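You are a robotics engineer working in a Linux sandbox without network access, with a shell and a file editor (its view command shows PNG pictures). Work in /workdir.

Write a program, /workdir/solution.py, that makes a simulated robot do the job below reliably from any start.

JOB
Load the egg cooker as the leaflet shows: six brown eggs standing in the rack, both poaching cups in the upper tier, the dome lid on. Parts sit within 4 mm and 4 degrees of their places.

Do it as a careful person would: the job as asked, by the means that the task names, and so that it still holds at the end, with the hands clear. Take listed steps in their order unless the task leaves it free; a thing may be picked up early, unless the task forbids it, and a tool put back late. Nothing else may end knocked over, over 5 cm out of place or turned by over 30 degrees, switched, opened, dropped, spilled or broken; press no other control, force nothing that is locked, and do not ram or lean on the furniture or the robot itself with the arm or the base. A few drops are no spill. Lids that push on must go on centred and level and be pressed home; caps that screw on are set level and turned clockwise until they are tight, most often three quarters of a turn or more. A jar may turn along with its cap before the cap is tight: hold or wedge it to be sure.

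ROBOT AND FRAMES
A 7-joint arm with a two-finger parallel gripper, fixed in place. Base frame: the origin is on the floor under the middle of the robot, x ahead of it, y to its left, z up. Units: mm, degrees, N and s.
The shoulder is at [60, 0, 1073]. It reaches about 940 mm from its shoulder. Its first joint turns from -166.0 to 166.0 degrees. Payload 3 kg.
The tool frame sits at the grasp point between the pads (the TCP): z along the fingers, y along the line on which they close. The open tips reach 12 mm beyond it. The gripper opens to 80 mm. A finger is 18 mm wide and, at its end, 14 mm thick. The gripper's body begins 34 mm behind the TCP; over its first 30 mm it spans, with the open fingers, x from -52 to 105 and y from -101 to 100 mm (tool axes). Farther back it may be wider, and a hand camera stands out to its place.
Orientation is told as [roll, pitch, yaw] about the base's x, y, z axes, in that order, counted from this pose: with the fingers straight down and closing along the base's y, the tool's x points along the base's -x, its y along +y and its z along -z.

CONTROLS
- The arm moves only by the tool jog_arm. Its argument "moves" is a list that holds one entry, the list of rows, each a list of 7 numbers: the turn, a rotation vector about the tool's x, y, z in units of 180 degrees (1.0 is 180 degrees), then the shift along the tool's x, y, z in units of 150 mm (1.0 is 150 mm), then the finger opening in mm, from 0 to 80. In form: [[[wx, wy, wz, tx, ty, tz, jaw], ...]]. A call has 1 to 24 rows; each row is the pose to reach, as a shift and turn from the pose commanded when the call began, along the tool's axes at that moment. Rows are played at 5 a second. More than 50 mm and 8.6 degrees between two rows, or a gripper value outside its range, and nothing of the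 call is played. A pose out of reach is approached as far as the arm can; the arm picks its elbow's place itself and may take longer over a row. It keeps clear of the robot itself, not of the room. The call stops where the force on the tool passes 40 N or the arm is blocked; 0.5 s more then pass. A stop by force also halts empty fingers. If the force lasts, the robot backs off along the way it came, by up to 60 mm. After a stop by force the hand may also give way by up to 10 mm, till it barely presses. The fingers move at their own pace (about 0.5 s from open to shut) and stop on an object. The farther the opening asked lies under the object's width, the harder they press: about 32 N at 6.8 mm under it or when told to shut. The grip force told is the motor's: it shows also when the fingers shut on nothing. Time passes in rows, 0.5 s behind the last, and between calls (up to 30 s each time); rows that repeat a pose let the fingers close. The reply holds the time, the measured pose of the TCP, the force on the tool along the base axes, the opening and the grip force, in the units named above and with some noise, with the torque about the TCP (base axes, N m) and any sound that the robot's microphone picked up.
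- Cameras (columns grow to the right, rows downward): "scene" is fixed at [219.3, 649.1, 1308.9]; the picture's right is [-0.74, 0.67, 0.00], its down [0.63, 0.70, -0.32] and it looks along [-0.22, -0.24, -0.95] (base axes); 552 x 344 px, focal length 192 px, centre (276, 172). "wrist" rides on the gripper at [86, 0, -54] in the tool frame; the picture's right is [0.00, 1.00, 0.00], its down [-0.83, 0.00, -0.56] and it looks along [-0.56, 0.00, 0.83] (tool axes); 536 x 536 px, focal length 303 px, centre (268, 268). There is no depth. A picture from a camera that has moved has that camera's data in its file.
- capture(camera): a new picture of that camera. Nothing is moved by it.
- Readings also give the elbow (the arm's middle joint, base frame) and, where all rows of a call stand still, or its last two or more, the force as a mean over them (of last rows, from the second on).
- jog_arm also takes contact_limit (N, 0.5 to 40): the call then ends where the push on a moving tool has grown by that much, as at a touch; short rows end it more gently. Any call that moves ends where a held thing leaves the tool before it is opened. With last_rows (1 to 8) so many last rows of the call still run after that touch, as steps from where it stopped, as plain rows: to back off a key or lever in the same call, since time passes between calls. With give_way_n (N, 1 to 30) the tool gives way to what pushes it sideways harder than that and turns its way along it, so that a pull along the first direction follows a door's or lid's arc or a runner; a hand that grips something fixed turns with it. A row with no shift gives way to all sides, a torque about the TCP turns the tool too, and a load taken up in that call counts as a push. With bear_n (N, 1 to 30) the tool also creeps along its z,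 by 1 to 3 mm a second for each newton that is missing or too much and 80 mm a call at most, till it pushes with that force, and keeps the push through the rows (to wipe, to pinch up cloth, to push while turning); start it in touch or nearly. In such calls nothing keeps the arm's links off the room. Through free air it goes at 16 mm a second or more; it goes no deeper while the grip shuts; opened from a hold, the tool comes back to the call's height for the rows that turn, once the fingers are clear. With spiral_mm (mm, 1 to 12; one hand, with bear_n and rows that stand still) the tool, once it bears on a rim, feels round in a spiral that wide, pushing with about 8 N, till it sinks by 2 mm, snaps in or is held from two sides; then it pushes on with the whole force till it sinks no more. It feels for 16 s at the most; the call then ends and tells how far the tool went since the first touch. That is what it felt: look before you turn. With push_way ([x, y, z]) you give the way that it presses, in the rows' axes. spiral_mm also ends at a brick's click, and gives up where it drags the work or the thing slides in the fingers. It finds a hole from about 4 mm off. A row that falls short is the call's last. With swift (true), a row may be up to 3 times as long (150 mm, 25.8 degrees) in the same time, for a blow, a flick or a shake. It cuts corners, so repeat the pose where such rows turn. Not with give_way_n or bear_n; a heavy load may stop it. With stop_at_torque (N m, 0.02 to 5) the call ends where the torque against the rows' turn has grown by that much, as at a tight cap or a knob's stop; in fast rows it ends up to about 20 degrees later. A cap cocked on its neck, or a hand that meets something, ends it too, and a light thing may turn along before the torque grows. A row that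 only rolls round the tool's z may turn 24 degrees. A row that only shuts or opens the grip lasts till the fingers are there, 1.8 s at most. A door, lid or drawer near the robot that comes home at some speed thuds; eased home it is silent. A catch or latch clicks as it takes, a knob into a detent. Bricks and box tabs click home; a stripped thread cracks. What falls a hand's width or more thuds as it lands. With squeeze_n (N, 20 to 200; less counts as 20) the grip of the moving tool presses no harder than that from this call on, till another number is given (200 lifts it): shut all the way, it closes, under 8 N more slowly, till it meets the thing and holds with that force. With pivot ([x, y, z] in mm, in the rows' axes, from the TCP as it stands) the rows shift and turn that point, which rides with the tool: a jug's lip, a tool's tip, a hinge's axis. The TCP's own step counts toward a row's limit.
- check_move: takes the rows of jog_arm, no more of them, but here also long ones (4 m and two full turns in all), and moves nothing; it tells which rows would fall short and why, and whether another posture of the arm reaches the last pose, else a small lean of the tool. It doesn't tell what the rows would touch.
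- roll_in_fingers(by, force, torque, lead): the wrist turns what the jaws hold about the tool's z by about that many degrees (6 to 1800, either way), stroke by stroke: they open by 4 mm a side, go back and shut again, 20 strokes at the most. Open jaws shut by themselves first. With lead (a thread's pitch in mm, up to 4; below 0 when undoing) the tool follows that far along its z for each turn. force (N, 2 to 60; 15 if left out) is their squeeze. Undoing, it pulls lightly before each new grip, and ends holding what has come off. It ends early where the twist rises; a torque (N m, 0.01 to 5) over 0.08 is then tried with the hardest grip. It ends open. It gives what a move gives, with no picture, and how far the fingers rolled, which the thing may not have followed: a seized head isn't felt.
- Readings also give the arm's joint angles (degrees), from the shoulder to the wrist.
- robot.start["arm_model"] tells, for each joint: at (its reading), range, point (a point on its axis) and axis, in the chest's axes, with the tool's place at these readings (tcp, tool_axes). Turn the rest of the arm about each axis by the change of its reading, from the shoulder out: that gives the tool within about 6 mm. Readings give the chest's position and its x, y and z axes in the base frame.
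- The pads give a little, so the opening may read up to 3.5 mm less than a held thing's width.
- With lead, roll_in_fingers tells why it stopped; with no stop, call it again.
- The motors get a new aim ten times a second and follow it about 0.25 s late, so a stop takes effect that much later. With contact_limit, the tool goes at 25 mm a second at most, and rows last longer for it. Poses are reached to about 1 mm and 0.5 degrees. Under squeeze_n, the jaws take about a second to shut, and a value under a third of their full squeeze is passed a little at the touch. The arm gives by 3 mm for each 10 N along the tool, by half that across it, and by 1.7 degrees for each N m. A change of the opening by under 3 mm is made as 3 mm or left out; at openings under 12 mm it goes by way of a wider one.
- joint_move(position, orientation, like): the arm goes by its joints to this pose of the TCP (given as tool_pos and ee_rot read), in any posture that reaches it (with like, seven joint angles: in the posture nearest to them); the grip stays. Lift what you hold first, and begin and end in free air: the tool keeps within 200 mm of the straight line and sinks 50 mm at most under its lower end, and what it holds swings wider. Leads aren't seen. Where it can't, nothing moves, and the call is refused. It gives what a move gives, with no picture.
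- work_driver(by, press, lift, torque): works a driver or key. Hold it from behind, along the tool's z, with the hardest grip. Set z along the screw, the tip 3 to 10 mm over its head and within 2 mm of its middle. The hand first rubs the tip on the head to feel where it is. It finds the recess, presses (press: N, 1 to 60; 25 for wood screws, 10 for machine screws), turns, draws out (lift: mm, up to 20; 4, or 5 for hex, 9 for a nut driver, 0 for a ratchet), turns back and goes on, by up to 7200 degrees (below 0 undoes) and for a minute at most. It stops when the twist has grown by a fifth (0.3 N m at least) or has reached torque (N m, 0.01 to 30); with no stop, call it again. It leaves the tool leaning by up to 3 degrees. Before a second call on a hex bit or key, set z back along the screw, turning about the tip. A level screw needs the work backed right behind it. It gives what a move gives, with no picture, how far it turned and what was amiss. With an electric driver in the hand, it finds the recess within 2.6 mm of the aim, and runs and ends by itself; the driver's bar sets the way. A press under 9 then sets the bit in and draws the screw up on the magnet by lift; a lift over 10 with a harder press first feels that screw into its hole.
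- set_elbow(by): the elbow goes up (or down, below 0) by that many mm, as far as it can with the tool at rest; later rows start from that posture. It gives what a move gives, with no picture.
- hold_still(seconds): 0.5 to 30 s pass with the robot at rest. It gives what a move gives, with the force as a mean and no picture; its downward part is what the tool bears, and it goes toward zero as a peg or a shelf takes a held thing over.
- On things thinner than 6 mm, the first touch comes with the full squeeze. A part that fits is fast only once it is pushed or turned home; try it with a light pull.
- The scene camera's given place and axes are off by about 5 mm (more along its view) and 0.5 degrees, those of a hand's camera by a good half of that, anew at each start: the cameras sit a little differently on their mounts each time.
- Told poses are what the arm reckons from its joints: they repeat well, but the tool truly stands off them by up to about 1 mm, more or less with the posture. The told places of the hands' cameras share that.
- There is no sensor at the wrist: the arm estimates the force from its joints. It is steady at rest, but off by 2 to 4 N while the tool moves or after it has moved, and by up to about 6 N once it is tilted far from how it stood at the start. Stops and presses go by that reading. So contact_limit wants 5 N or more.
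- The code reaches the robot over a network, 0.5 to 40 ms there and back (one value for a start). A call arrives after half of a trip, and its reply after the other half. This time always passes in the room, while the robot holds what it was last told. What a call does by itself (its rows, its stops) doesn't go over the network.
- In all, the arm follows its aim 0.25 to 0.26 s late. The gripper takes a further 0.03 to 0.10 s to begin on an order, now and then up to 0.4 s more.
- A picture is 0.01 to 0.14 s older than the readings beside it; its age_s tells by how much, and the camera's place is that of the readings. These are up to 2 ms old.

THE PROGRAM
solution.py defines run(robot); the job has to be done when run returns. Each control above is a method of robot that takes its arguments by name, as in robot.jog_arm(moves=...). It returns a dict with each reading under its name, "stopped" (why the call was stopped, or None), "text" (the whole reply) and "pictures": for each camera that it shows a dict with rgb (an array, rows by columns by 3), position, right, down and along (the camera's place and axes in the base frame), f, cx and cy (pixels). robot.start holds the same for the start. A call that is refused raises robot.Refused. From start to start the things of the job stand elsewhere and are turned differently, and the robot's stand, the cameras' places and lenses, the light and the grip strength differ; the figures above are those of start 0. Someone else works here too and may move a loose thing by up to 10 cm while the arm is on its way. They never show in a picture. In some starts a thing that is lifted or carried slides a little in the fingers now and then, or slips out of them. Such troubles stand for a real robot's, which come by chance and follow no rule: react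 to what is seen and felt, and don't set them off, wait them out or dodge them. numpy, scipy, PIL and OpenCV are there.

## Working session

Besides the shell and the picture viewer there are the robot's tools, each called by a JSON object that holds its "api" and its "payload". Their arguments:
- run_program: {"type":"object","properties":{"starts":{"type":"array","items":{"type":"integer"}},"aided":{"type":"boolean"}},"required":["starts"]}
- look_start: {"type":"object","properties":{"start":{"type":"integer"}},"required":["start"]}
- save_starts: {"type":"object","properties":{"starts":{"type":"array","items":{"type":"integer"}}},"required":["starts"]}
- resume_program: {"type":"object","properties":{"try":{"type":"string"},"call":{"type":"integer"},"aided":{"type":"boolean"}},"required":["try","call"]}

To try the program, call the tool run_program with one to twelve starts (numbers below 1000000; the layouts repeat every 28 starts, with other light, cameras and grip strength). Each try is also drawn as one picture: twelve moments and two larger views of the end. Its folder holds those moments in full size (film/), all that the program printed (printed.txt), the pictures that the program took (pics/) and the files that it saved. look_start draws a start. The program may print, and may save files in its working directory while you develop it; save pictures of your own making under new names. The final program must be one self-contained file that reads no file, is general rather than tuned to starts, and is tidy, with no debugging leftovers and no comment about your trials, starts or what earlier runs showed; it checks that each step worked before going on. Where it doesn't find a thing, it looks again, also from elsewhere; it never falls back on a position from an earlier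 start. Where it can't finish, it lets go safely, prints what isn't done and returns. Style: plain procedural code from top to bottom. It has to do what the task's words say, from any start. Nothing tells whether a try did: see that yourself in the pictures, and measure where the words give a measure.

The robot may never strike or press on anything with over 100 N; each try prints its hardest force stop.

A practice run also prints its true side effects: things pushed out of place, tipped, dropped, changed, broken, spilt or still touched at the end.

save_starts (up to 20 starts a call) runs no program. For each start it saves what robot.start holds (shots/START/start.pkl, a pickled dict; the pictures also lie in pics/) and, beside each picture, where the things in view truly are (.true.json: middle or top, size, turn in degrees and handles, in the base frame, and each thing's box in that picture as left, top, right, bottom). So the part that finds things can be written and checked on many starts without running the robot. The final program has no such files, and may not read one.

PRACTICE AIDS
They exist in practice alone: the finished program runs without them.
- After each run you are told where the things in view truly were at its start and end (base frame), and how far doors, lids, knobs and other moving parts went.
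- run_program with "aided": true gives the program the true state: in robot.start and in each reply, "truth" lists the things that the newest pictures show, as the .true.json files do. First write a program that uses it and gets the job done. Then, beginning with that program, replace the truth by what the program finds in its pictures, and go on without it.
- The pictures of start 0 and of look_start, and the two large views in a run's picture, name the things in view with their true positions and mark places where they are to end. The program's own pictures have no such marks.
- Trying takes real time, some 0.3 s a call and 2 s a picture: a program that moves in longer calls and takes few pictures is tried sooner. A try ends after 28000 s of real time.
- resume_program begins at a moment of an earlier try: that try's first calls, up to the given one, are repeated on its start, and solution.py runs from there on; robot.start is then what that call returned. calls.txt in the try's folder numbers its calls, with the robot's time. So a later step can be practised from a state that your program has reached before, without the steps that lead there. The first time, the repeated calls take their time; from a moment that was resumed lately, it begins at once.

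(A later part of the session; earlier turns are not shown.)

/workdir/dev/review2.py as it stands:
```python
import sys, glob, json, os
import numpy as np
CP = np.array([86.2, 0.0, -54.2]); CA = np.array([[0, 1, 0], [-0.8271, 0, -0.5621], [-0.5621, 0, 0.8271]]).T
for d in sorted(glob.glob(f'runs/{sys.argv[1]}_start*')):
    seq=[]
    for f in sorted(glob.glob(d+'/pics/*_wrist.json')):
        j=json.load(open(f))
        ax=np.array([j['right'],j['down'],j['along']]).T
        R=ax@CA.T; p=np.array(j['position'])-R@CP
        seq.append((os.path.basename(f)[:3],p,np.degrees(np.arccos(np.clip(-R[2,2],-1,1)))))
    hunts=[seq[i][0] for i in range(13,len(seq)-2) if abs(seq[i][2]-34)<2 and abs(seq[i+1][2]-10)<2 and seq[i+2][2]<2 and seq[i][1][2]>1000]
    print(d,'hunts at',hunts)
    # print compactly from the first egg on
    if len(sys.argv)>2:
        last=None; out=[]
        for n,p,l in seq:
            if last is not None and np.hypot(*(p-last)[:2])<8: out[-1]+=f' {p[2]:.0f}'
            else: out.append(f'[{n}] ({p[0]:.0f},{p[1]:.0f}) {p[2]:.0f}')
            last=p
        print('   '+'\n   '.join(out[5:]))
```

View /workdir/dev/hunts_048.png

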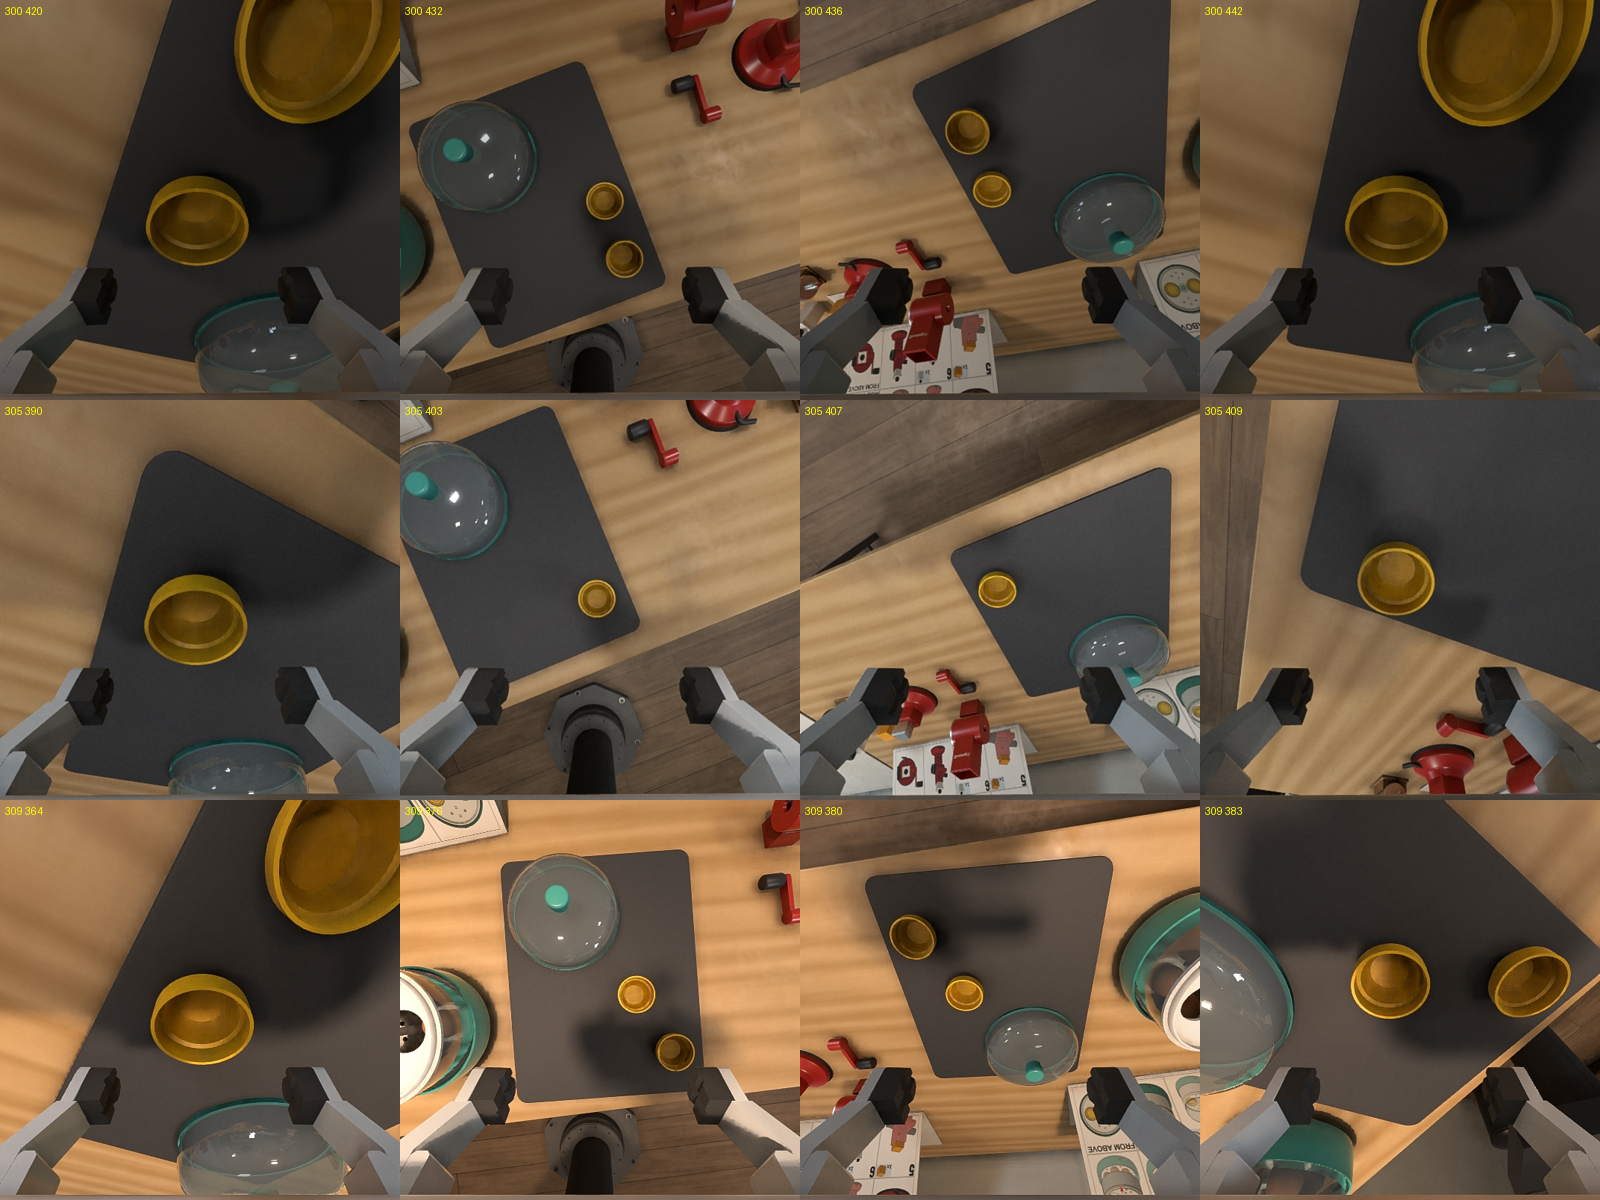

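```bash
cd /workdir; cp solution.py solution_final_048.py; for s in 300 305 309 308; do echo == $s; python3 - $s <<'EOF'
import sys,glob,os
s=sys.argv[1]
calls=[l.split() for l in open(f'runs/048_start{s}/calls.txt') if l[0].isdigit()]
names=sorted(os.path.basename(f)[:3] for f in glob.glob(f'runs/048_start{s}/pics/*_wrist.png'))[1:]
caps=[i for i,c in enumerate(calls) if c[3]=='capture']
want={'300':'420','305':'390','309':'364','308':names[-27]}[s]
k=names.index(want); a,b=caps[k],caps[k+1]
print(want,[ (calls[i][3][:3], round(float(calls[i][1])-float(calls[i-1][1]),1)) for i in range(a+1,b+1)])
EOF
done
```

```text
== 300
420 [('jog', 0.9), ('jog', 2.8), ('jog', 1.5), ('jog', 2.4), ('jog', 1.7), ('jog', 1.9), ('jog', 1.7), ('jog', 1.8), ('jog', 4.5), ('jog', 1.6), ('cap', 0.0)]
== 305
390 [('jog', 1.0), ('jog', 2.5), ('jog', 0.7), ('jog', 1.2), ('jog', 1.5), ('jog', 2.3), ('jog', 2.0), ('jog', 1.5), ('jog', 1.8), ('jog', 4.5), ('jog', 1.5), ('cap', 0.1)]
== 309
364 [('jog', 0.9), ('jog', 2.5), ('jog', 1.6), ('jog', 2.5), ('jog', 1.7), ('jog', 2.4), ('jog', 1.7), ('jog', 1.8), ('jog', 4.5), ('jog', 1.3), ('cap', 0.1)]
== 308
329 [('jog', 1.0), ('jog', 2.5), ('jog', 1.6), ('jog', 1.9), ('jog', 1.7), ('jog', 3.4), ('cap', 0.0)]
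```

{"api": "run_program", "payload": {"starts": [312,313,314,315,316,317,318,319,320,321,322,323], "aided": false}}

```text
start 312: the program ran to its end; ended at 766 s after 399 calls; force stops 0; side effects: none; picture: runs/049_start312/film.png
truly, at the start (base frame, mm): egg cooker base middle [385.0, 612.0, 770.0], turned -45.0 degrees; egg rack middle [277.0, 855.0, 773.0], turned -28.0 degrees; brown egg middle [87.0, 726.0, 783.0], turned -41.0 degrees; brown egg middle [135.0, 687.0, 783.0], turned -41.0 degrees; brown egg middle [182.0, 647.0, 783.0], turned -41.0 degrees; brown egg middle [127.0, 774.0, 783.0], turned -41.0 degrees; brown egg middle [175.0, 734.0, 783.0], turned -41.0 degrees; brown egg middle [222.0, 694.0, 783.0], turned -41.0 degrees; upper tier middle [491.0, 390.0, 801.0], turned -25.0 degrees; poaching cup middle [587.0, 260.0, 762.0], turned -45.0 degrees; poaching cup middle [657.0, 331.0, 762.0], turned -45.0 degrees; dome lid middle [637.0, 539.0, 789.0], turned -45.0 degrees; black cutting board middle [604.0, 427.0, 744.0], turned -45.0 degrees
truly, at the end (base frame, mm): egg cooker base middle [385.0, 612.0, 770.0], turned -45.0 degrees; egg rack middle [386.0, 613.0, 809.0], turned -46.0 degrees; upper tier middle [385.0, 612.0, 845.0], turned -45.0 degrees; poaching cup middle [417.0, 581.0, 860.0], turned 22.0 degrees; poaching cup middle [354.0, 643.0, 860.0], turned 12.0 degrees; dome lid middle [386.0, 612.0, 903.0], turned -21.0 degrees; pink egg holder middle [155.0, 712.0, 756.0], turned -40.0 degrees; grey cutting board middle [219.0, 787.0, 744.0], turned -40.0 degrees; egg cooker leaflet middle [640.0, 863.0, 873.0], turned -43.0 degrees; black cutting board middle [604.0, 427.0,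 744.0], turned -45.0 degrees
The egg cooker is loaded.

start 313: the program ran to its end; ended at 779 s after 402 calls; force stops 0; side effects: none; picture: runs/049_start313/film.png
truly, at the start (base frame, mm): egg cooker base middle [385.0, 612.0, 770.0], turned -45.0 degrees; egg rack middle [286.0, 845.0, 773.0], turned -39.0 degrees; brown egg middle [76.0, 754.0, 783.0], turned -51.0 degrees; brown egg middle [115.0, 706.0, 783.0], turned -52.0 degrees; brown egg middle [154.0, 658.0, 783.0], turned -52.0 degrees; brown egg middle [124.0, 793.0, 783.0], turned -52.0 degrees; brown egg middle [163.0, 745.0, 783.0], turned -51.0 degrees; brown egg middle [202.0, 697.0, 783.0], turned -51.0 degrees; upper tier middle [482.0, 397.0, 801.0], turned -28.0 degrees; poaching cup middle [570.0, 261.0, 762.0], turned -48.0 degrees; poaching cup middle [645.0, 327.0, 762.0], turned -48.0 degrees; dome lid middle [638.0, 535.0, 789.0], turned -48.0 degrees; black cutting board middle [597.0, 426.0, 744.0], turned -48.0 degrees
truly, at the end (base frame, mm): egg cooker base middle [385.0, 612.0, 770.0], turned -45.0 degrees; egg rack middle [386.0, 613.0, 809.0], turned -46.0 degrees; upper tier middle [386.0, 612.0, 845.0], turned -45.0 degrees; poaching cup middle [417.0, 581.0, 860.0], turned 14.0 degrees; poaching cup middle [355.0, 644.0, 860.0], turned 9.0 degrees; dome lid middle [386.0, 612.0, 903.0], turned -28.0 degrees; grey cutting board middle [217.0, 788.0, 744.0], turned -51.0 degrees; pink egg holder middle [140.0, 726.0, 756.0], turned -51.0 degrees; black cutting board middle [597.0, 426.0, 744.0], turned -48.0 degrees; egg cooker leaflet middle [674.0, 854.0, 873.0], turned -45.0 degrees
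The egg cooker is loaded.

start 314: the program ran to its end; ended at 816 s after 431 calls; force stops 0; side effects: none; picture: runs/049_start314/film.png
truly, at the start (base frame, mm): egg cooker base middle [349.0, 583.0, 770.0], turned -42.0 degrees; egg rack middle [276.0, 846.0, 773.0], turned -36.0 degrees; brown egg middle [71.0, 744.0, 783.0], turned -48.0 degrees; brown egg middle [112.0, 698.0, 783.0], turned -49.0 degrees; brown egg middle [154.0, 652.0, 783.0], turned -49.0 degrees; brown egg middle [116.0, 785.0, 783.0], turned -48.0 degrees; brown egg middle [158.0, 740.0, 783.0], turned -48.0 degrees; brown egg middle [200.0, 694.0, 783.0], turned -48.0 degrees; upper tier middle [483.0, 382.0, 801.0], turned -28.0 degrees; poaching cup middle [570.0, 246.0, 762.0], turned -48.0 degrees; poaching cup middle [645.0, 312.0, 762.0], turned -48.0 degrees; dome lid middle [638.0, 520.0, 789.0], turned -48.0 degrees; pink egg holder middle [135.0, 719.0, 756.0], turned -48.0 degrees
truly, at the end (base frame, mm): egg cooker base middle [349.0, 583.0, 770.0], turned -42.0 degrees; egg rack middle [350.0, 584.0, 809.0], turned -42.0 degrees; upper tier middle [349.0, 584.0, 845.0], turned -42.0 degrees; poaching cup middle [382.0, 555.0, 860.0], turned 21.0 degrees; poaching cup middle [317.0, 613.0, 860.0], turned 14.0 degrees; dome lid middle [349.0, 584.0, 903.0], turned -24.0 degrees; pink egg holder middle [135.0, 719.0, 756.0], turned -48.0 degrees; grey cutting board middle [209.0, 786.0, 744.0], turned -48.0 degrees; black cutting board middle [598.0, 410.0, 744.0], turned -48.0 degrees
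The egg cooker is loaded.

start 315: the program ran to its end; ended at 758 s after 387 calls; force stops 0; side effects: none; picture: runs/049_start315/film.png
truly, at the start (base frame, mm): egg cooker base middle [361.0, 585.0, 770.0], turned -34.0 degrees; egg rack middle [260.0, 859.0, 773.0], turned -31.0 degrees; brown egg middle [65.0, 739.0, 783.0], turned -43.0 degrees; brown egg middle [111.0, 697.0, 783.0], turned -43.0 degrees; brown egg middle [156.0, 655.0, 783.0], turned -43.0 degrees; brown egg middle [107.0, 785.0, 783.0], turned -43.0 degrees; brown egg middle [153.0, 743.0, 783.0], turned -43.0 degrees; brown egg middle [198.0, 701.0, 783.0], turned -43.0 degrees; upper tier middle [516.0, 349.0, 801.0], turned -23.0 degrees; poaching cup middle [616.0, 222.0, 762.0], turned -43.0 degrees; poaching cup middle [685.0, 295.0, 762.0], turned -43.0 degrees; dome lid middle [658.0, 501.0, 789.0], turned -43.0 degrees; pink egg holder middle [132.0, 720.0, 756.0], turned -43.0 degrees
truly, at the end (base frame, mm): egg cooker base middle [361.0, 585.0, 770.0], turned -34.0 degrees; egg rack middle [361.0, 586.0, 809.0], turned -35.0 degrees; upper tier middle [361.0, 585.0, 845.0], turned -34.0 degrees; poaching cup middle [398.0, 561.0, 860.0], turned 37.0 degrees; poaching cup middle [326.0, 610.0, 860.0], turned 31.0 degrees; dome lid middle [362.0, 586.0, 903.0], turned -21.0 degrees; pink egg holder middle [131.0, 720.0, 756.0], turned -42.0 degrees; grey cutting board middle [199.0, 793.0, 744.0], turned -43.0 degrees; egg cooker leaflet middle [547.0, 920.0, 873.0], turned -51.0 degrees
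The egg cooker is loaded.

start 316: the program ran to its end; ended at 900 s after 461 calls; force stops 0; side effects: none; picture: runs/049_start316/film.png
truly, at the start (base frame, mm): egg cooker base middle [357.0, 601.0, 770.0], turned -44.0 degrees; egg rack middle [260.0, 864.0, 773.0], turned -27.0 degrees; brown egg middle [72.0, 733.0, 783.0], turned -40.0 degrees; brown egg middle [120.0, 693.0, 783.0], turned -40.0 degrees; brown egg middle [168.0, 654.0, 783.0], turned -40.0 degrees; brown egg middle [112.0, 780.0, 783.0], turned -40.0 degrees; brown egg middle [159.0, 741.0, 783.0], turned -40.0 degrees; brown egg middle [207.0, 702.0, 783.0], turned -40.0 degrees; upper tier middle [475.0, 376.0, 801.0], turned -24.0 degrees; poaching cup middle [572.0, 247.0, 762.0], turned -44.0 degrees; poaching cup middle [642.0, 319.0, 762.0], turned -44.0 degrees; dome lid middle [620.0, 526.0, 789.0], turned -44.0 degrees; pink egg holder middle [140.0, 717.0, 756.0], turned -39.0 degrees
truly, at the end (base frame, mm): egg cooker base middle [357.0, 601.0, 770.0], turned -44.0 degrees; egg rack middle [358.0, 602.0, 809.0], turned -46.0 degrees; upper tier middle [357.0, 602.0, 845.0], turned -44.0 degrees; poaching cup middle [389.0, 572.0, 860.0], turned 20.0 degrees; poaching cup middle [325.0, 633.0, 860.0], turned 16.0 degrees; dome lid middle [357.0, 603.0, 903.0], turned -19.0 degrees; pink egg holder middle [140.0, 719.0, 756.0], turned -39.0 degrees; grey cutting board middle [203.0, 794.0, 744.0], turned -39.0 degrees; black cutting board middle [587.0, 413.0, 744.0], turned -44.0 degrees
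The egg cooker is loaded.

start 317: the program ran to its end; ended at 753 s after 384 calls; force stops 0; side effects: none; picture: runs/049_start317/film.png
truly, at the start (base frame, mm): egg cooker base middle [358.0, 577.0, 770.0], turned -42.0 degrees; egg rack middle [270.0, 840.0, 773.0], turned -35.0 degrees; brown egg middle [67.0, 734.0, 783.0], turned -47.0 degrees; brown egg middle [109.0, 689.0, 783.0], turned -47.0 degrees; brown egg middle [152.0, 644.0, 783.0], turned -48.0 degrees; brown egg middle [112.0, 777.0, 783.0], turned -47.0 degrees; brown egg middle [154.0, 732.0, 783.0], turned -47.0 degrees; brown egg middle [197.0, 687.0, 783.0], turned -47.0 degrees; upper tier middle [490.0, 376.0, 801.0], turned -22.0 degrees; poaching cup middle [592.0, 250.0, 762.0], turned -42.0 degrees; poaching cup middle [659.0, 325.0, 762.0], turned -42.0 degrees; dome lid middle [630.0, 531.0, 789.0], turned -42.0 degrees; pink egg holder middle [132.0, 710.0, 756.0], turned -47.0 degrees
truly, at the end (base frame, mm): egg cooker base middle [358.0, 577.0, 770.0], turned -42.0 degrees; egg rack middle [359.0, 578.0, 809.0], turned -42.0 degrees; upper tier middle [358.0, 578.0, 845.0], turned -42.0 degrees; poaching cup middle [391.0, 548.0, 860.0], turned 24.0 degrees; poaching cup middle [325.0, 607.0, 860.0], turned 18.0 degrees; dome lid middle [358.0, 578.0, 903.0], turned -21.0 degrees; pink egg holder middle [131.0, 710.0, 756.0], turned -47.0 degrees; grey cutting board middle [205.0, 779.0, 744.0], turned -47.0 degrees; black cutting board middle [602.0, 417.0, 744.0], turned -42.0 degrees
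The egg cooker is loaded.

start 318: the program ran to its end; ended at 790 s after 398 calls; force stops 0; side effects: none; picture: runs/049_start318/film.png
truly, at the start (base frame, mm): egg cooker base middle [414.0, 620.0, 770.0], turned -28.0 degrees; egg rack middle [268.0, 851.0, 773.0], turned -34.0 degrees; brown egg middle [66.0, 743.0, 783.0], turned -47.0 degrees; brown egg middle [109.0, 698.0, 783.0], turned -47.0 degrees; brown egg middle [152.0, 654.0, 783.0], turned -47.0 degrees; brown egg middle [110.0, 786.0, 783.0], turned -47.0 degrees; brown egg middle [154.0, 741.0, 783.0], turned -47.0 degrees; brown egg middle [197.0, 697.0, 783.0], turned -47.0 degrees; upper tier middle [515.0, 356.0, 801.0], turned -25.0 degrees; poaching cup middle [611.0, 225.0, 762.0], turned -45.0 degrees; poaching cup middle [681.0, 296.0, 762.0], turned -45.0 degrees; dome lid middle [661.0, 503.0, 789.0], turned -45.0 degrees; pink egg holder middle [131.0, 719.0, 756.0], turned -46.0 degrees
truly, at the end (base frame, mm): egg cooker base middle [414.0, 620.0, 770.0], turned -28.0 degrees; egg rack middle [416.0, 621.0, 809.0], turned -88.0 degrees; upper tier middle [415.0, 621.0, 845.0], turned -28.0 degrees; poaching cup middle [454.0, 600.0, 860.0], turned 41.0 degrees; poaching cup middle [376.0, 641.0, 860.0], turned 35.0 degrees; dome lid middle [416.0, 622.0, 903.0], turned -24.0 degrees; egg cooker leaflet middle [663.0, 860.0, 873.0], turned -36.0 degrees; grey cutting board middle [203.0, 789.0, 744.0], turned -46.0 degrees; pink egg holder middle [131.0, 721.0, 756.0], turned -45.0 degrees
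The egg cooker is loaded.

start 319: the program ran to its end; ended at 765 s after 397 calls; force stops 0; side effects: none; picture: runs/049_start319/film.png
truly, at the start (base frame, mm): egg cooker base middle [393.0, 603.0, 770.0], turned -42.0 degrees; egg rack middle [281.0, 835.0, 773.0], turned -37.0 degrees; brown egg middle [74.0, 736.0, 783.0], turned -49.0 degrees; brown egg middle [115.0, 689.0, 783.0], turned -49.0 degrees; brown egg middle [156.0, 643.0, 783.0], turned -49.0 degrees; brown egg middle [121.0, 777.0, 783.0], turned -49.0 degrees; brown egg middle [162.0, 730.0, 783.0], turned -49.0 degrees; brown egg middle [203.0, 684.0, 783.0], turned -49.0 degrees; upper tier middle [502.0, 366.0, 801.0], turned -24.0 degrees; poaching cup middle [599.0, 237.0, 762.0], turned -44.0 degrees; poaching cup middle [669.0, 309.0, 762.0], turned -44.0 degrees; dome lid middle [647.0, 516.0, 789.0], turned -44.0 degrees; pink egg holder middle [139.0, 710.0, 756.0], turned -49.0 degrees
truly, at the end (base frame, mm): egg cooker base middle [393.0, 603.0, 770.0], turned -42.0 degrees; egg rack middle [393.0, 605.0, 809.0], turned -43.0 degrees; upper tier middle [393.0, 604.0, 845.0], turned -42.0 degrees; poaching cup middle [425.0, 575.0, 860.0], turned 21.0 degrees; poaching cup middle [360.0, 634.0, 860.0], turned 21.0 degrees; dome lid middle [392.0, 604.0, 903.0], turned -23.0 degrees; grey cutting board middle [214.0, 775.0, 744.0], turned -49.0 degrees; egg cooker leaflet middle [598.0, 878.0, 873.0], turned -43.0 degrees; pink egg holder middle [139.0, 711.0, 756.0], turned -48.0 degrees; black cutting board middle [615.0, 404.0, 744.0], turned -44.0 degrees
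The egg cooker is loaded.

start 320: the program ran to its end; ended at 800 s after 409 calls; force stops 0; side effects: none; picture: runs/049_start320/film.png
truly, at the start (base frame, mm): egg cooker base middle [403.0, 590.0, 770.0], turned -26.0 degrees; egg rack middle [269.0, 858.0, 773.0], turned -32.0 degrees; brown egg middle [70.0, 744.0, 783.0], turned -45.0 degrees; brown egg middle [115.0, 701.0, 783.0], turned -45.0 degrees; brown egg middle [159.0, 658.0, 783.0], turned -45.0 degrees; brown egg middle [114.0, 789.0, 783.0], turned -45.0 degrees; brown egg middle [158.0, 745.0, 783.0], turned -45.0 degrees; brown egg middle [202.0, 702.0, 783.0], turned -45.0 degrees; upper tier middle [522.0, 359.0, 801.0], turned -28.0 degrees; poaching cup middle [611.0, 224.0, 762.0], turned -48.0 degrees; poaching cup middle [685.0, 291.0, 762.0], turned -48.0 degrees; dome lid middle [675.0, 499.0, 789.0], turned -48.0 degrees; black cutting board middle [636.0, 389.0, 744.0], turned -48.0 degrees
truly, at the end (base frame, mm): egg cooker base middle [403.0, 590.0, 770.0], turned -26.0 degrees; egg rack middle [404.0, 591.0, 809.0], turned -86.0 degrees; upper tier middle [403.0, 590.0, 845.0], turned -26.0 degrees; poaching cup middle [443.0, 571.0, 860.0], turned 40.0 degrees; poaching cup middle [363.0, 610.0, 860.0], turned 34.0 degrees; dome lid middle [404.0, 590.0, 903.0], turned -29.0 degrees; grey cutting board middle [206.0, 794.0, 744.0], turned -44.0 degrees; egg cooker leaflet middle [668.0, 839.0, 873.0], turned -49.0 degrees; pink egg holder middle [136.0, 724.0, 756.0], turned -44.0 degrees; black cutting board middle [636.0, 389.0, 744.0], turned -48.0 degrees
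The egg cooker is loaded.

start 321: the program ran to its end; ended at 919 s after 479 calls; force stops 0; side effects: none; picture: runs/049_start321/film.png
truly, at the start (base frame, mm): egg cooker base middle [396.0, 630.0, 770.0], turned -57.0 degrees; egg rack middle [268.0, 851.0, 773.0], turned -35.0 degrees; brown egg middle [65.0, 745.0, 783.0], turned -47.0 degrees; brown egg middle [107.0, 700.0, 783.0], turned -48.0 degrees; brown egg middle [150.0, 655.0, 783.0], turned -48.0 degrees; brown egg middle [110.0, 788.0, 783.0], turned -47.0 degrees; brown egg middle [152.0, 743.0, 783.0], turned -47.0 degrees; brown egg middle [195.0, 698.0, 783.0], turned -47.0 degrees; upper tier middle [501.0, 387.0, 801.0], turned -28.0 degrees; poaching cup middle [590.0, 252.0, 762.0], turned -48.0 degrees; poaching cup middle [664.0, 319.0, 762.0], turned -48.0 degrees; dome lid middle [656.0, 526.0, 789.0], turned -48.0 degrees; pink egg holder middle [130.0, 721.0, 756.0], turned -47.0 degrees; grey cutting board middle [203.0, 790.0, 744.0], turned -47.0 degrees
truly, at the end (base frame, mm): egg cooker base middle [396.0, 630.0, 770.0], turned -57.0 degrees; egg rack middle [397.0, 631.0, 809.0], turned -57.0 degrees; brown egg middle [421.0, 677.0, 807.0], turned -90.0 degrees; upper tier middle [396.0, 630.0, 845.0], turned -57.0 degrees; poaching cup middle [420.0, 594.0, 860.0], turned -3.0 degrees; poaching cup middle [373.0, 668.0, 860.0], turned 0.0 degrees; dome lid middle [397.0, 630.0, 903.0], turned -24.0 degrees; grey cutting board middle [203.0, 790.0, 744.0], turned -47.0 degrees; pink egg holder middle [130.0, 722.0, 756.0], turned -47.0 degrees; egg cooker leaflet middle [694.0, 857.0, 873.0], turned -49.0 degrees; black cutting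 board middle [616.0, 417.0, 744.0], turned -48.0 degrees
The egg cooker is loaded.

start 322: the program ran to its end; ended at 783 s after 400 calls; force stops 0; side effects: none; picture: runs/049_start322/film.png
truly, at the start (base frame, mm): egg cooker base middle [347.0, 600.0, 770.0], turned -50.0 degrees; egg rack middle [260.0, 850.0, 773.0], turned -34.0 degrees; brown egg middle [58.0, 743.0, 783.0], turned -47.0 degrees; brown egg middle [101.0, 698.0, 783.0], turned -47.0 degrees; brown egg middle [143.0, 653.0, 783.0], turned -47.0 degrees; brown egg middle [103.0, 786.0, 783.0], turned -47.0 degrees; brown egg middle [145.0, 741.0, 783.0], turned -47.0 degrees; brown egg middle [188.0, 696.0, 783.0], turned -47.0 degrees; upper tier middle [492.0, 384.0, 801.0], turned -28.0 degrees; poaching cup middle [581.0, 248.0, 762.0], turned -48.0 degrees; poaching cup middle [655.0, 315.0, 762.0], turned -48.0 degrees; dome lid middle [647.0, 523.0, 789.0], turned -48.0 degrees; pink egg holder middle [123.0, 719.0, 756.0], turned -46.0 degrees; grey cutting board middle [195.0, 788.0, 744.0], turned -46.0 degrees
truly, at the end (base frame, mm): egg cooker base middle [347.0, 600.0, 770.0], turned -50.0 degrees; egg rack middle [348.0, 601.0, 809.0], turned -50.0 degrees; brown egg middle [366.0, 650.0, 807.0], turned -83.0 degrees; brown egg middle [399.0, 610.0, 807.0], turned -36.0 degrees; upper tier middle [347.0, 600.0, 845.0], turned -50.0 degrees; poaching cup middle [375.0, 567.0, 860.0], turned 10.0 degrees; poaching cup middle [319.0, 635.0, 860.0], turned 4.0 degrees; dome lid middle [348.0, 600.0, 903.0], turned -23.0 degrees; pink egg holder middle [124.0, 720.0, 756.0], turned -46.0 degrees; grey cutting board middle [195.0, 788.0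, 744.0], turned -46.0 degrees
The egg cooker is loaded.

start 323: the program ran to its end; ended at 813 s after 414 calls; force stops 0; side effects: none; picture: runs/049_start323/film.png
truly, at the start (base frame, mm): egg cooker base middle [361.0, 604.0, 770.0], turned -55.0 degrees; egg rack middle [257.0, 859.0, 773.0], turned -32.0 degrees; brown egg middle [58.0, 745.0, 783.0], turned -45.0 degrees; brown egg middle [103.0, 701.0, 783.0], turned -45.0 degrees; brown egg middle [147.0, 658.0, 783.0], turned -45.0 degrees; brown egg middle [102.0, 789.0, 783.0], turned -45.0 degrees; brown egg middle [146.0, 746.0, 783.0], turned -45.0 degrees; brown egg middle [190.0, 702.0, 783.0], turned -45.0 degrees; upper tier middle [494.0, 391.0, 801.0], turned -28.0 degrees; poaching cup middle [584.0, 255.0, 762.0], turned -48.0 degrees; poaching cup middle [658.0, 323.0, 762.0], turned -48.0 degrees; dome lid middle [648.0, 531.0, 789.0], turned -48.0 degrees; black cutting board middle [609.0, 421.0, 744.0], turned -48.0 degrees
truly, at the end (base frame, mm): egg cooker base middle [361.0, 604.0, 770.0], turned -55.0 degrees; egg rack middle [361.0, 606.0, 809.0], turned -55.0 degrees; brown egg middle [413.0, 610.0, 807.0], turned -39.0 degrees; upper tier middle [362.0, 604.0, 845.0], turned -55.0 degrees; poaching cup middle [387.0, 569.0, 860.0], turned 6.0 degrees; poaching cup middle [336.0, 641.0, 860.0], turned -3.0 degrees; dome lid middle [362.0, 604.0, 903.0], turned -24.0 degrees; pink egg holder middle [124.0, 725.0, 756.0], turned -44.0 degrees; grey cutting board middle [194.0, 795.0, 744.0], turned -44.0 degrees; black cutting board middle [609.0, 421.0, 744.0], turned -48.0 degrees
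The egg cooker is loaded.
```

```bash
cd /workdir; python3 dev/review.py 049; python3 dev/review2.py 049 v > /tmp/rev.txt; python3 - <<'EOF'
for l in open('/tmp/rev.txt'):
    if l.startswith('runs'): print(l.strip()); continue
    zs=l.split(')')[1].split()
    if len(zs)>8: print('    long stay',l.strip())
EOF
for s in 314 316 321; do awk "/start$s/{f=1;print;next} /^runs/{f=0} f" /tmp/rev.txt; done
```

```text
runs/049_start312 109 pics; egg inspections [(74, 80)] cup inspections [(98, 104)]
runs/049_start313 105 pics; egg inspections [(71, 77)] cup inspections [(94, 100)]
runs/049_start314 112 pics; egg inspections [(78, 84)] cup inspections [(101, 107)]
runs/049_start315 104 pics; egg inspections [(70, 76)] cup inspections [(93, 99)]
runs/049_start316 127 pics; egg inspections [(81, 87), (92, 98)] cup inspections [(115, 121)]
runs/049_start317 105 pics; egg inspections [(71, 77)] cup inspections [(94, 100)]
runs/049_start318 112 pics; egg inspections [(77, 83)] cup inspections [(100, 106)]
runs/049_start319 108 pics; egg inspections [(74, 80)] cup inspections [(97, 103)]
runs/049_start320 108 pics; egg inspections [(74, 80)] cup inspections [(97, 103)]
runs/049_start321 123 pics; egg inspections [(81, 87)] cup inspections [(109, 115)]
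runs/049_start322 105 pics; egg inspections [(71, 77)] cup inspections [(94, 100)]
runs/049_start323 115 pics; egg inspections [(81, 87)] cup inspections [(104, 110)]
runs/049_start312 hunts at []
runs/049_start313 hunts at []
runs/049_start314 hunts at []
    long stay [288] (387,550) 884 838 867 868 868 868 863 883 838 868 868 868 868 863
runs/049_start315 hunts at []
runs/049_start316 hunts at []
    long stay [165] (321,639) 878 834 863 864 863 864 858 879 833 864 864 864 863 858
runs/049_start317 hunts at []
runs/049_start318 hunts at []
runs/049_start319 hunts at []
runs/049_start320 hunts at []
runs/049_start321 hunts at ['427']
    long stay [292] (424,589) 882 837 867 867 868 868 862 882 837 867 868 867 867 862
runs/049_start322 hunts at []
runs/049_start323 hunts at []
    long stay [282] (390,562) 883 837 866 867 866 868 863 882 837 866 867 867 867 862
runs/049_start314 hunts at []
   [031] (298,480) 886
   [033] (271,499) 886
   [037] (274,846) 882 832
   [051] (349,583) 846 846 917 868
   [072] (199,693) 884 834
   [083] (398,598) 878 834 863 863 864 863 858
   [112] (153,652) 884 834
   [123] (359,634) 879 834 863 863 864 864 858
   [150] (157,739) 884 834
   [160] (310,618) 878 833 863 863 864 863 859
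   [192] (111,697) 884 834
   [208] (298,568) 879 834 863 863 863 863 858
   [237] (115,785) 885 835
   [248] (338,533) 878 833 862 864 863 864 859
   [275] (69,743) 889 839
   [288] (387,550) 884 838 867 868 868 868 863 883 838 868 868 868 868 863
   [340] (348,582) 872 872 873 872 872 872
   [354] (482,381) 941 892
   [368] (348,583) 946 985 935
   [391] (645,311) 869 820
   [401] (316,612) 948 912 977 927
   [416] (570,246) 870 820
   [428] (381,554) 947 912 977 927
   [446] (348,582) 911 911 912 912 911 911
   [460] (637,519) 925 875
   [469] (348,582) 986 1038 989
runs/049_start316 hunts at []
   [029] (342,575) 1030
   [032] (129,637) 1031
   [034] (551,410) 1030
   [037] (305,499) 887
   [039] (276,522) 885
   [043] (259,864) 882 832
   [055] (357,603) 845 845 917 868
   [073] (206,703) 885 835
   [086] (407,616) 879 833 863 863 864 864 858
   [112] (168,655) 885 834
   [123] (369,652) 879 835 863 863 864 864 858
   [153] (158,744) 885 835
   [165] (321,639) 878 834 863 864 863 864 858 879 833 864 864 864 863 858
   [230] (119,695) 884 834
   [243] (306,590) 878 834 863 863 863 863 858
   [270] (110,782) 884 834
   [281] (342,553) 879 834 863 863 863 863 859
   [308] (71,734) 888 839
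   [319] (392,566) 883 838 868 868 868 868 862
   [351] (356,602) 873 873 873 873 873 873
   [365] (307,590) 868 868 868 868 863
   [378] (356,602) 873 873 872 873 873 873
   [392] (474,377) 942 892
   [403] (356,603) 945 985 935
   [418] (639,322) 869 819
   [431] (323,633) 947 911 977 927
   [445] (572,248) 869 819
   [455] (388,573) 946 912 977 927
   [475] (356,602) 912 911 911 912 912 911
   [488] (619,527) 925 875
   [498] (356,605) 987 991 1038 988
runs/049_start321 hunts at ['427']
   [030] (381,604) 1030
   [032] (156,678) 1030
   [035] (600,421) 1030
   [037] (343,531) 885
   [040] (299,572) 885
   [044] (268,852) 882 832
   [056] (396,631) 845 845 917 867
   [079] (194,699) 883 834
   [093] (449,632) 879 834 862 863 863 863 858
   [122] (149,656) 884 834
   [133] (421,677) 878 833 863 863 863 863 857
   [163] (153,744) 885 835
   [175] (368,674) 878 834 863 863 863 863 859
   [203] (107,702) 884 834
   [214] (345,629) 879 833 863 863 863 863 857
   [241] (110,789) 885 834
   [252] (373,586) 878 833 862 863 863 863 858
   [281] (64,746) 889 839
   [292] (424,589) 882 837 867 867 868 868 862 882 837 867 868 867 867 862
   [348] (396,631) 872 872 873 872 872 873
   [362] (501,388) 941 892
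   [372] (396,631) 946 985 935
   [387] (664,320) 869 819
   [399] (373,668) 947 911 975 926
   [414] (590,253) 870 820
   [427] (553,236) 1037
   [429] (598,147) 1015
   [431] (500,210) 1019
   [434] (586,254) 870 820
   [454] (419,596) 945 910 976 926
   [470] (396,631) 911 910 911 911 911 911
   [483] (656,528) 924 875
   [497] (396,631) 987 1038 989 987 1037 987
```

View /workdir/dev/eggs_049.png

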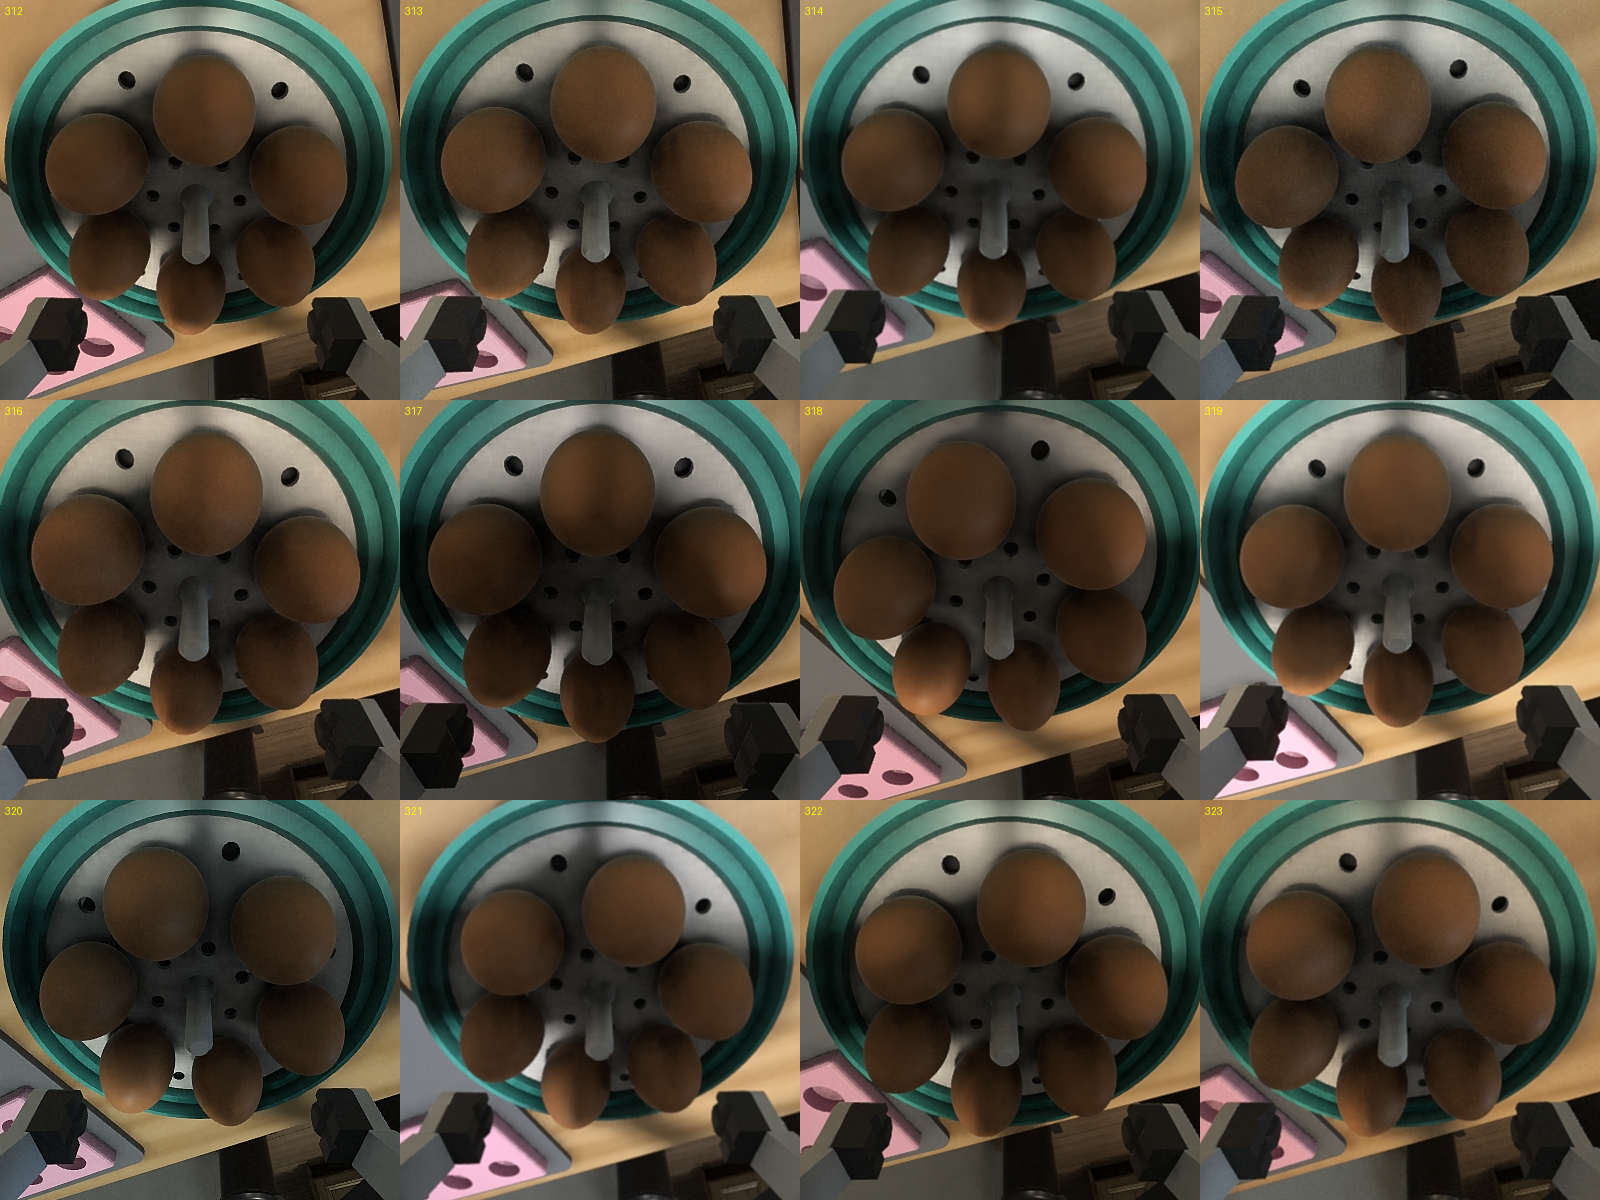

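```bash
cd /workdir; cmp solution.py runs/049_start321/solution.py && cmp solution.py runs/048_start300/solution.py && echo same; cat runs/04[89]_start*/printed.txt | sort | uniq -c; python3 - <<'EOF'
from PIL import Image, ImageDraw
import glob,os
names=sorted(os.path.basename(f)[:3] for f in glob.glob('runs/049_start321/pics/*_wrist.png'))
ns=[names[names.index('427')-1],'427','434',names[-1]]
W=Image.new('RGB',(1600,400))
for c,n in enumerate(ns):
    im=Image.open(f'runs/049_start321/pics/{n}_wrist.png').convert('RGB').resize((400,400))
    ImageDraw.Draw(im).text((5,5),'321 '+n,fill=(255,255,0)); W.paste(im,(400*c,0))
W.save('dev/hunts_049.png')
EOF
```

```text
same
     24 The egg cooker is loaded.
```

View /workdir/dev/hunts_049.png

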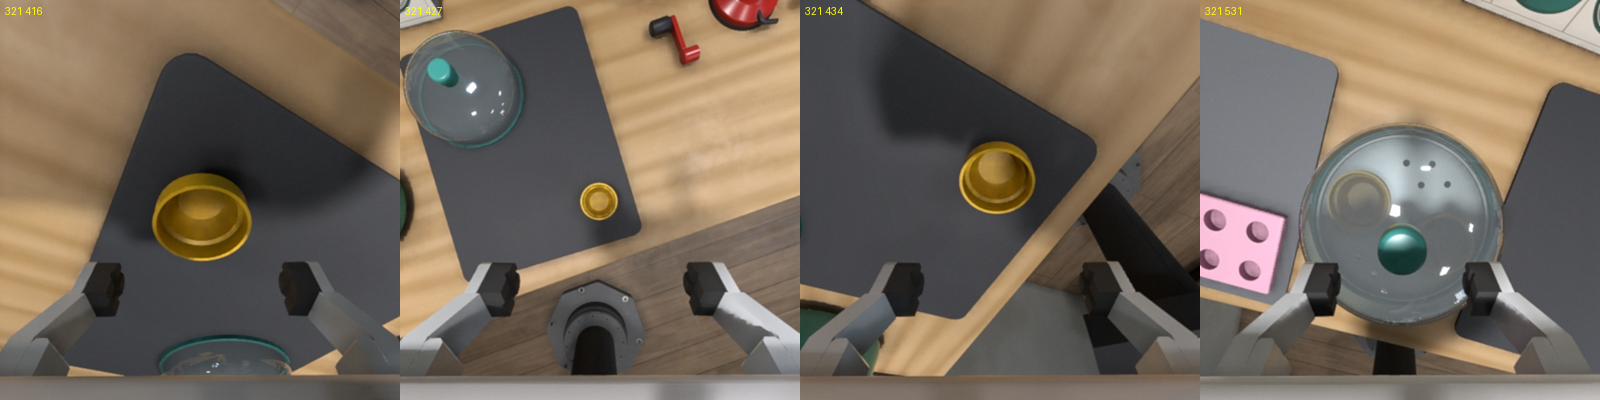

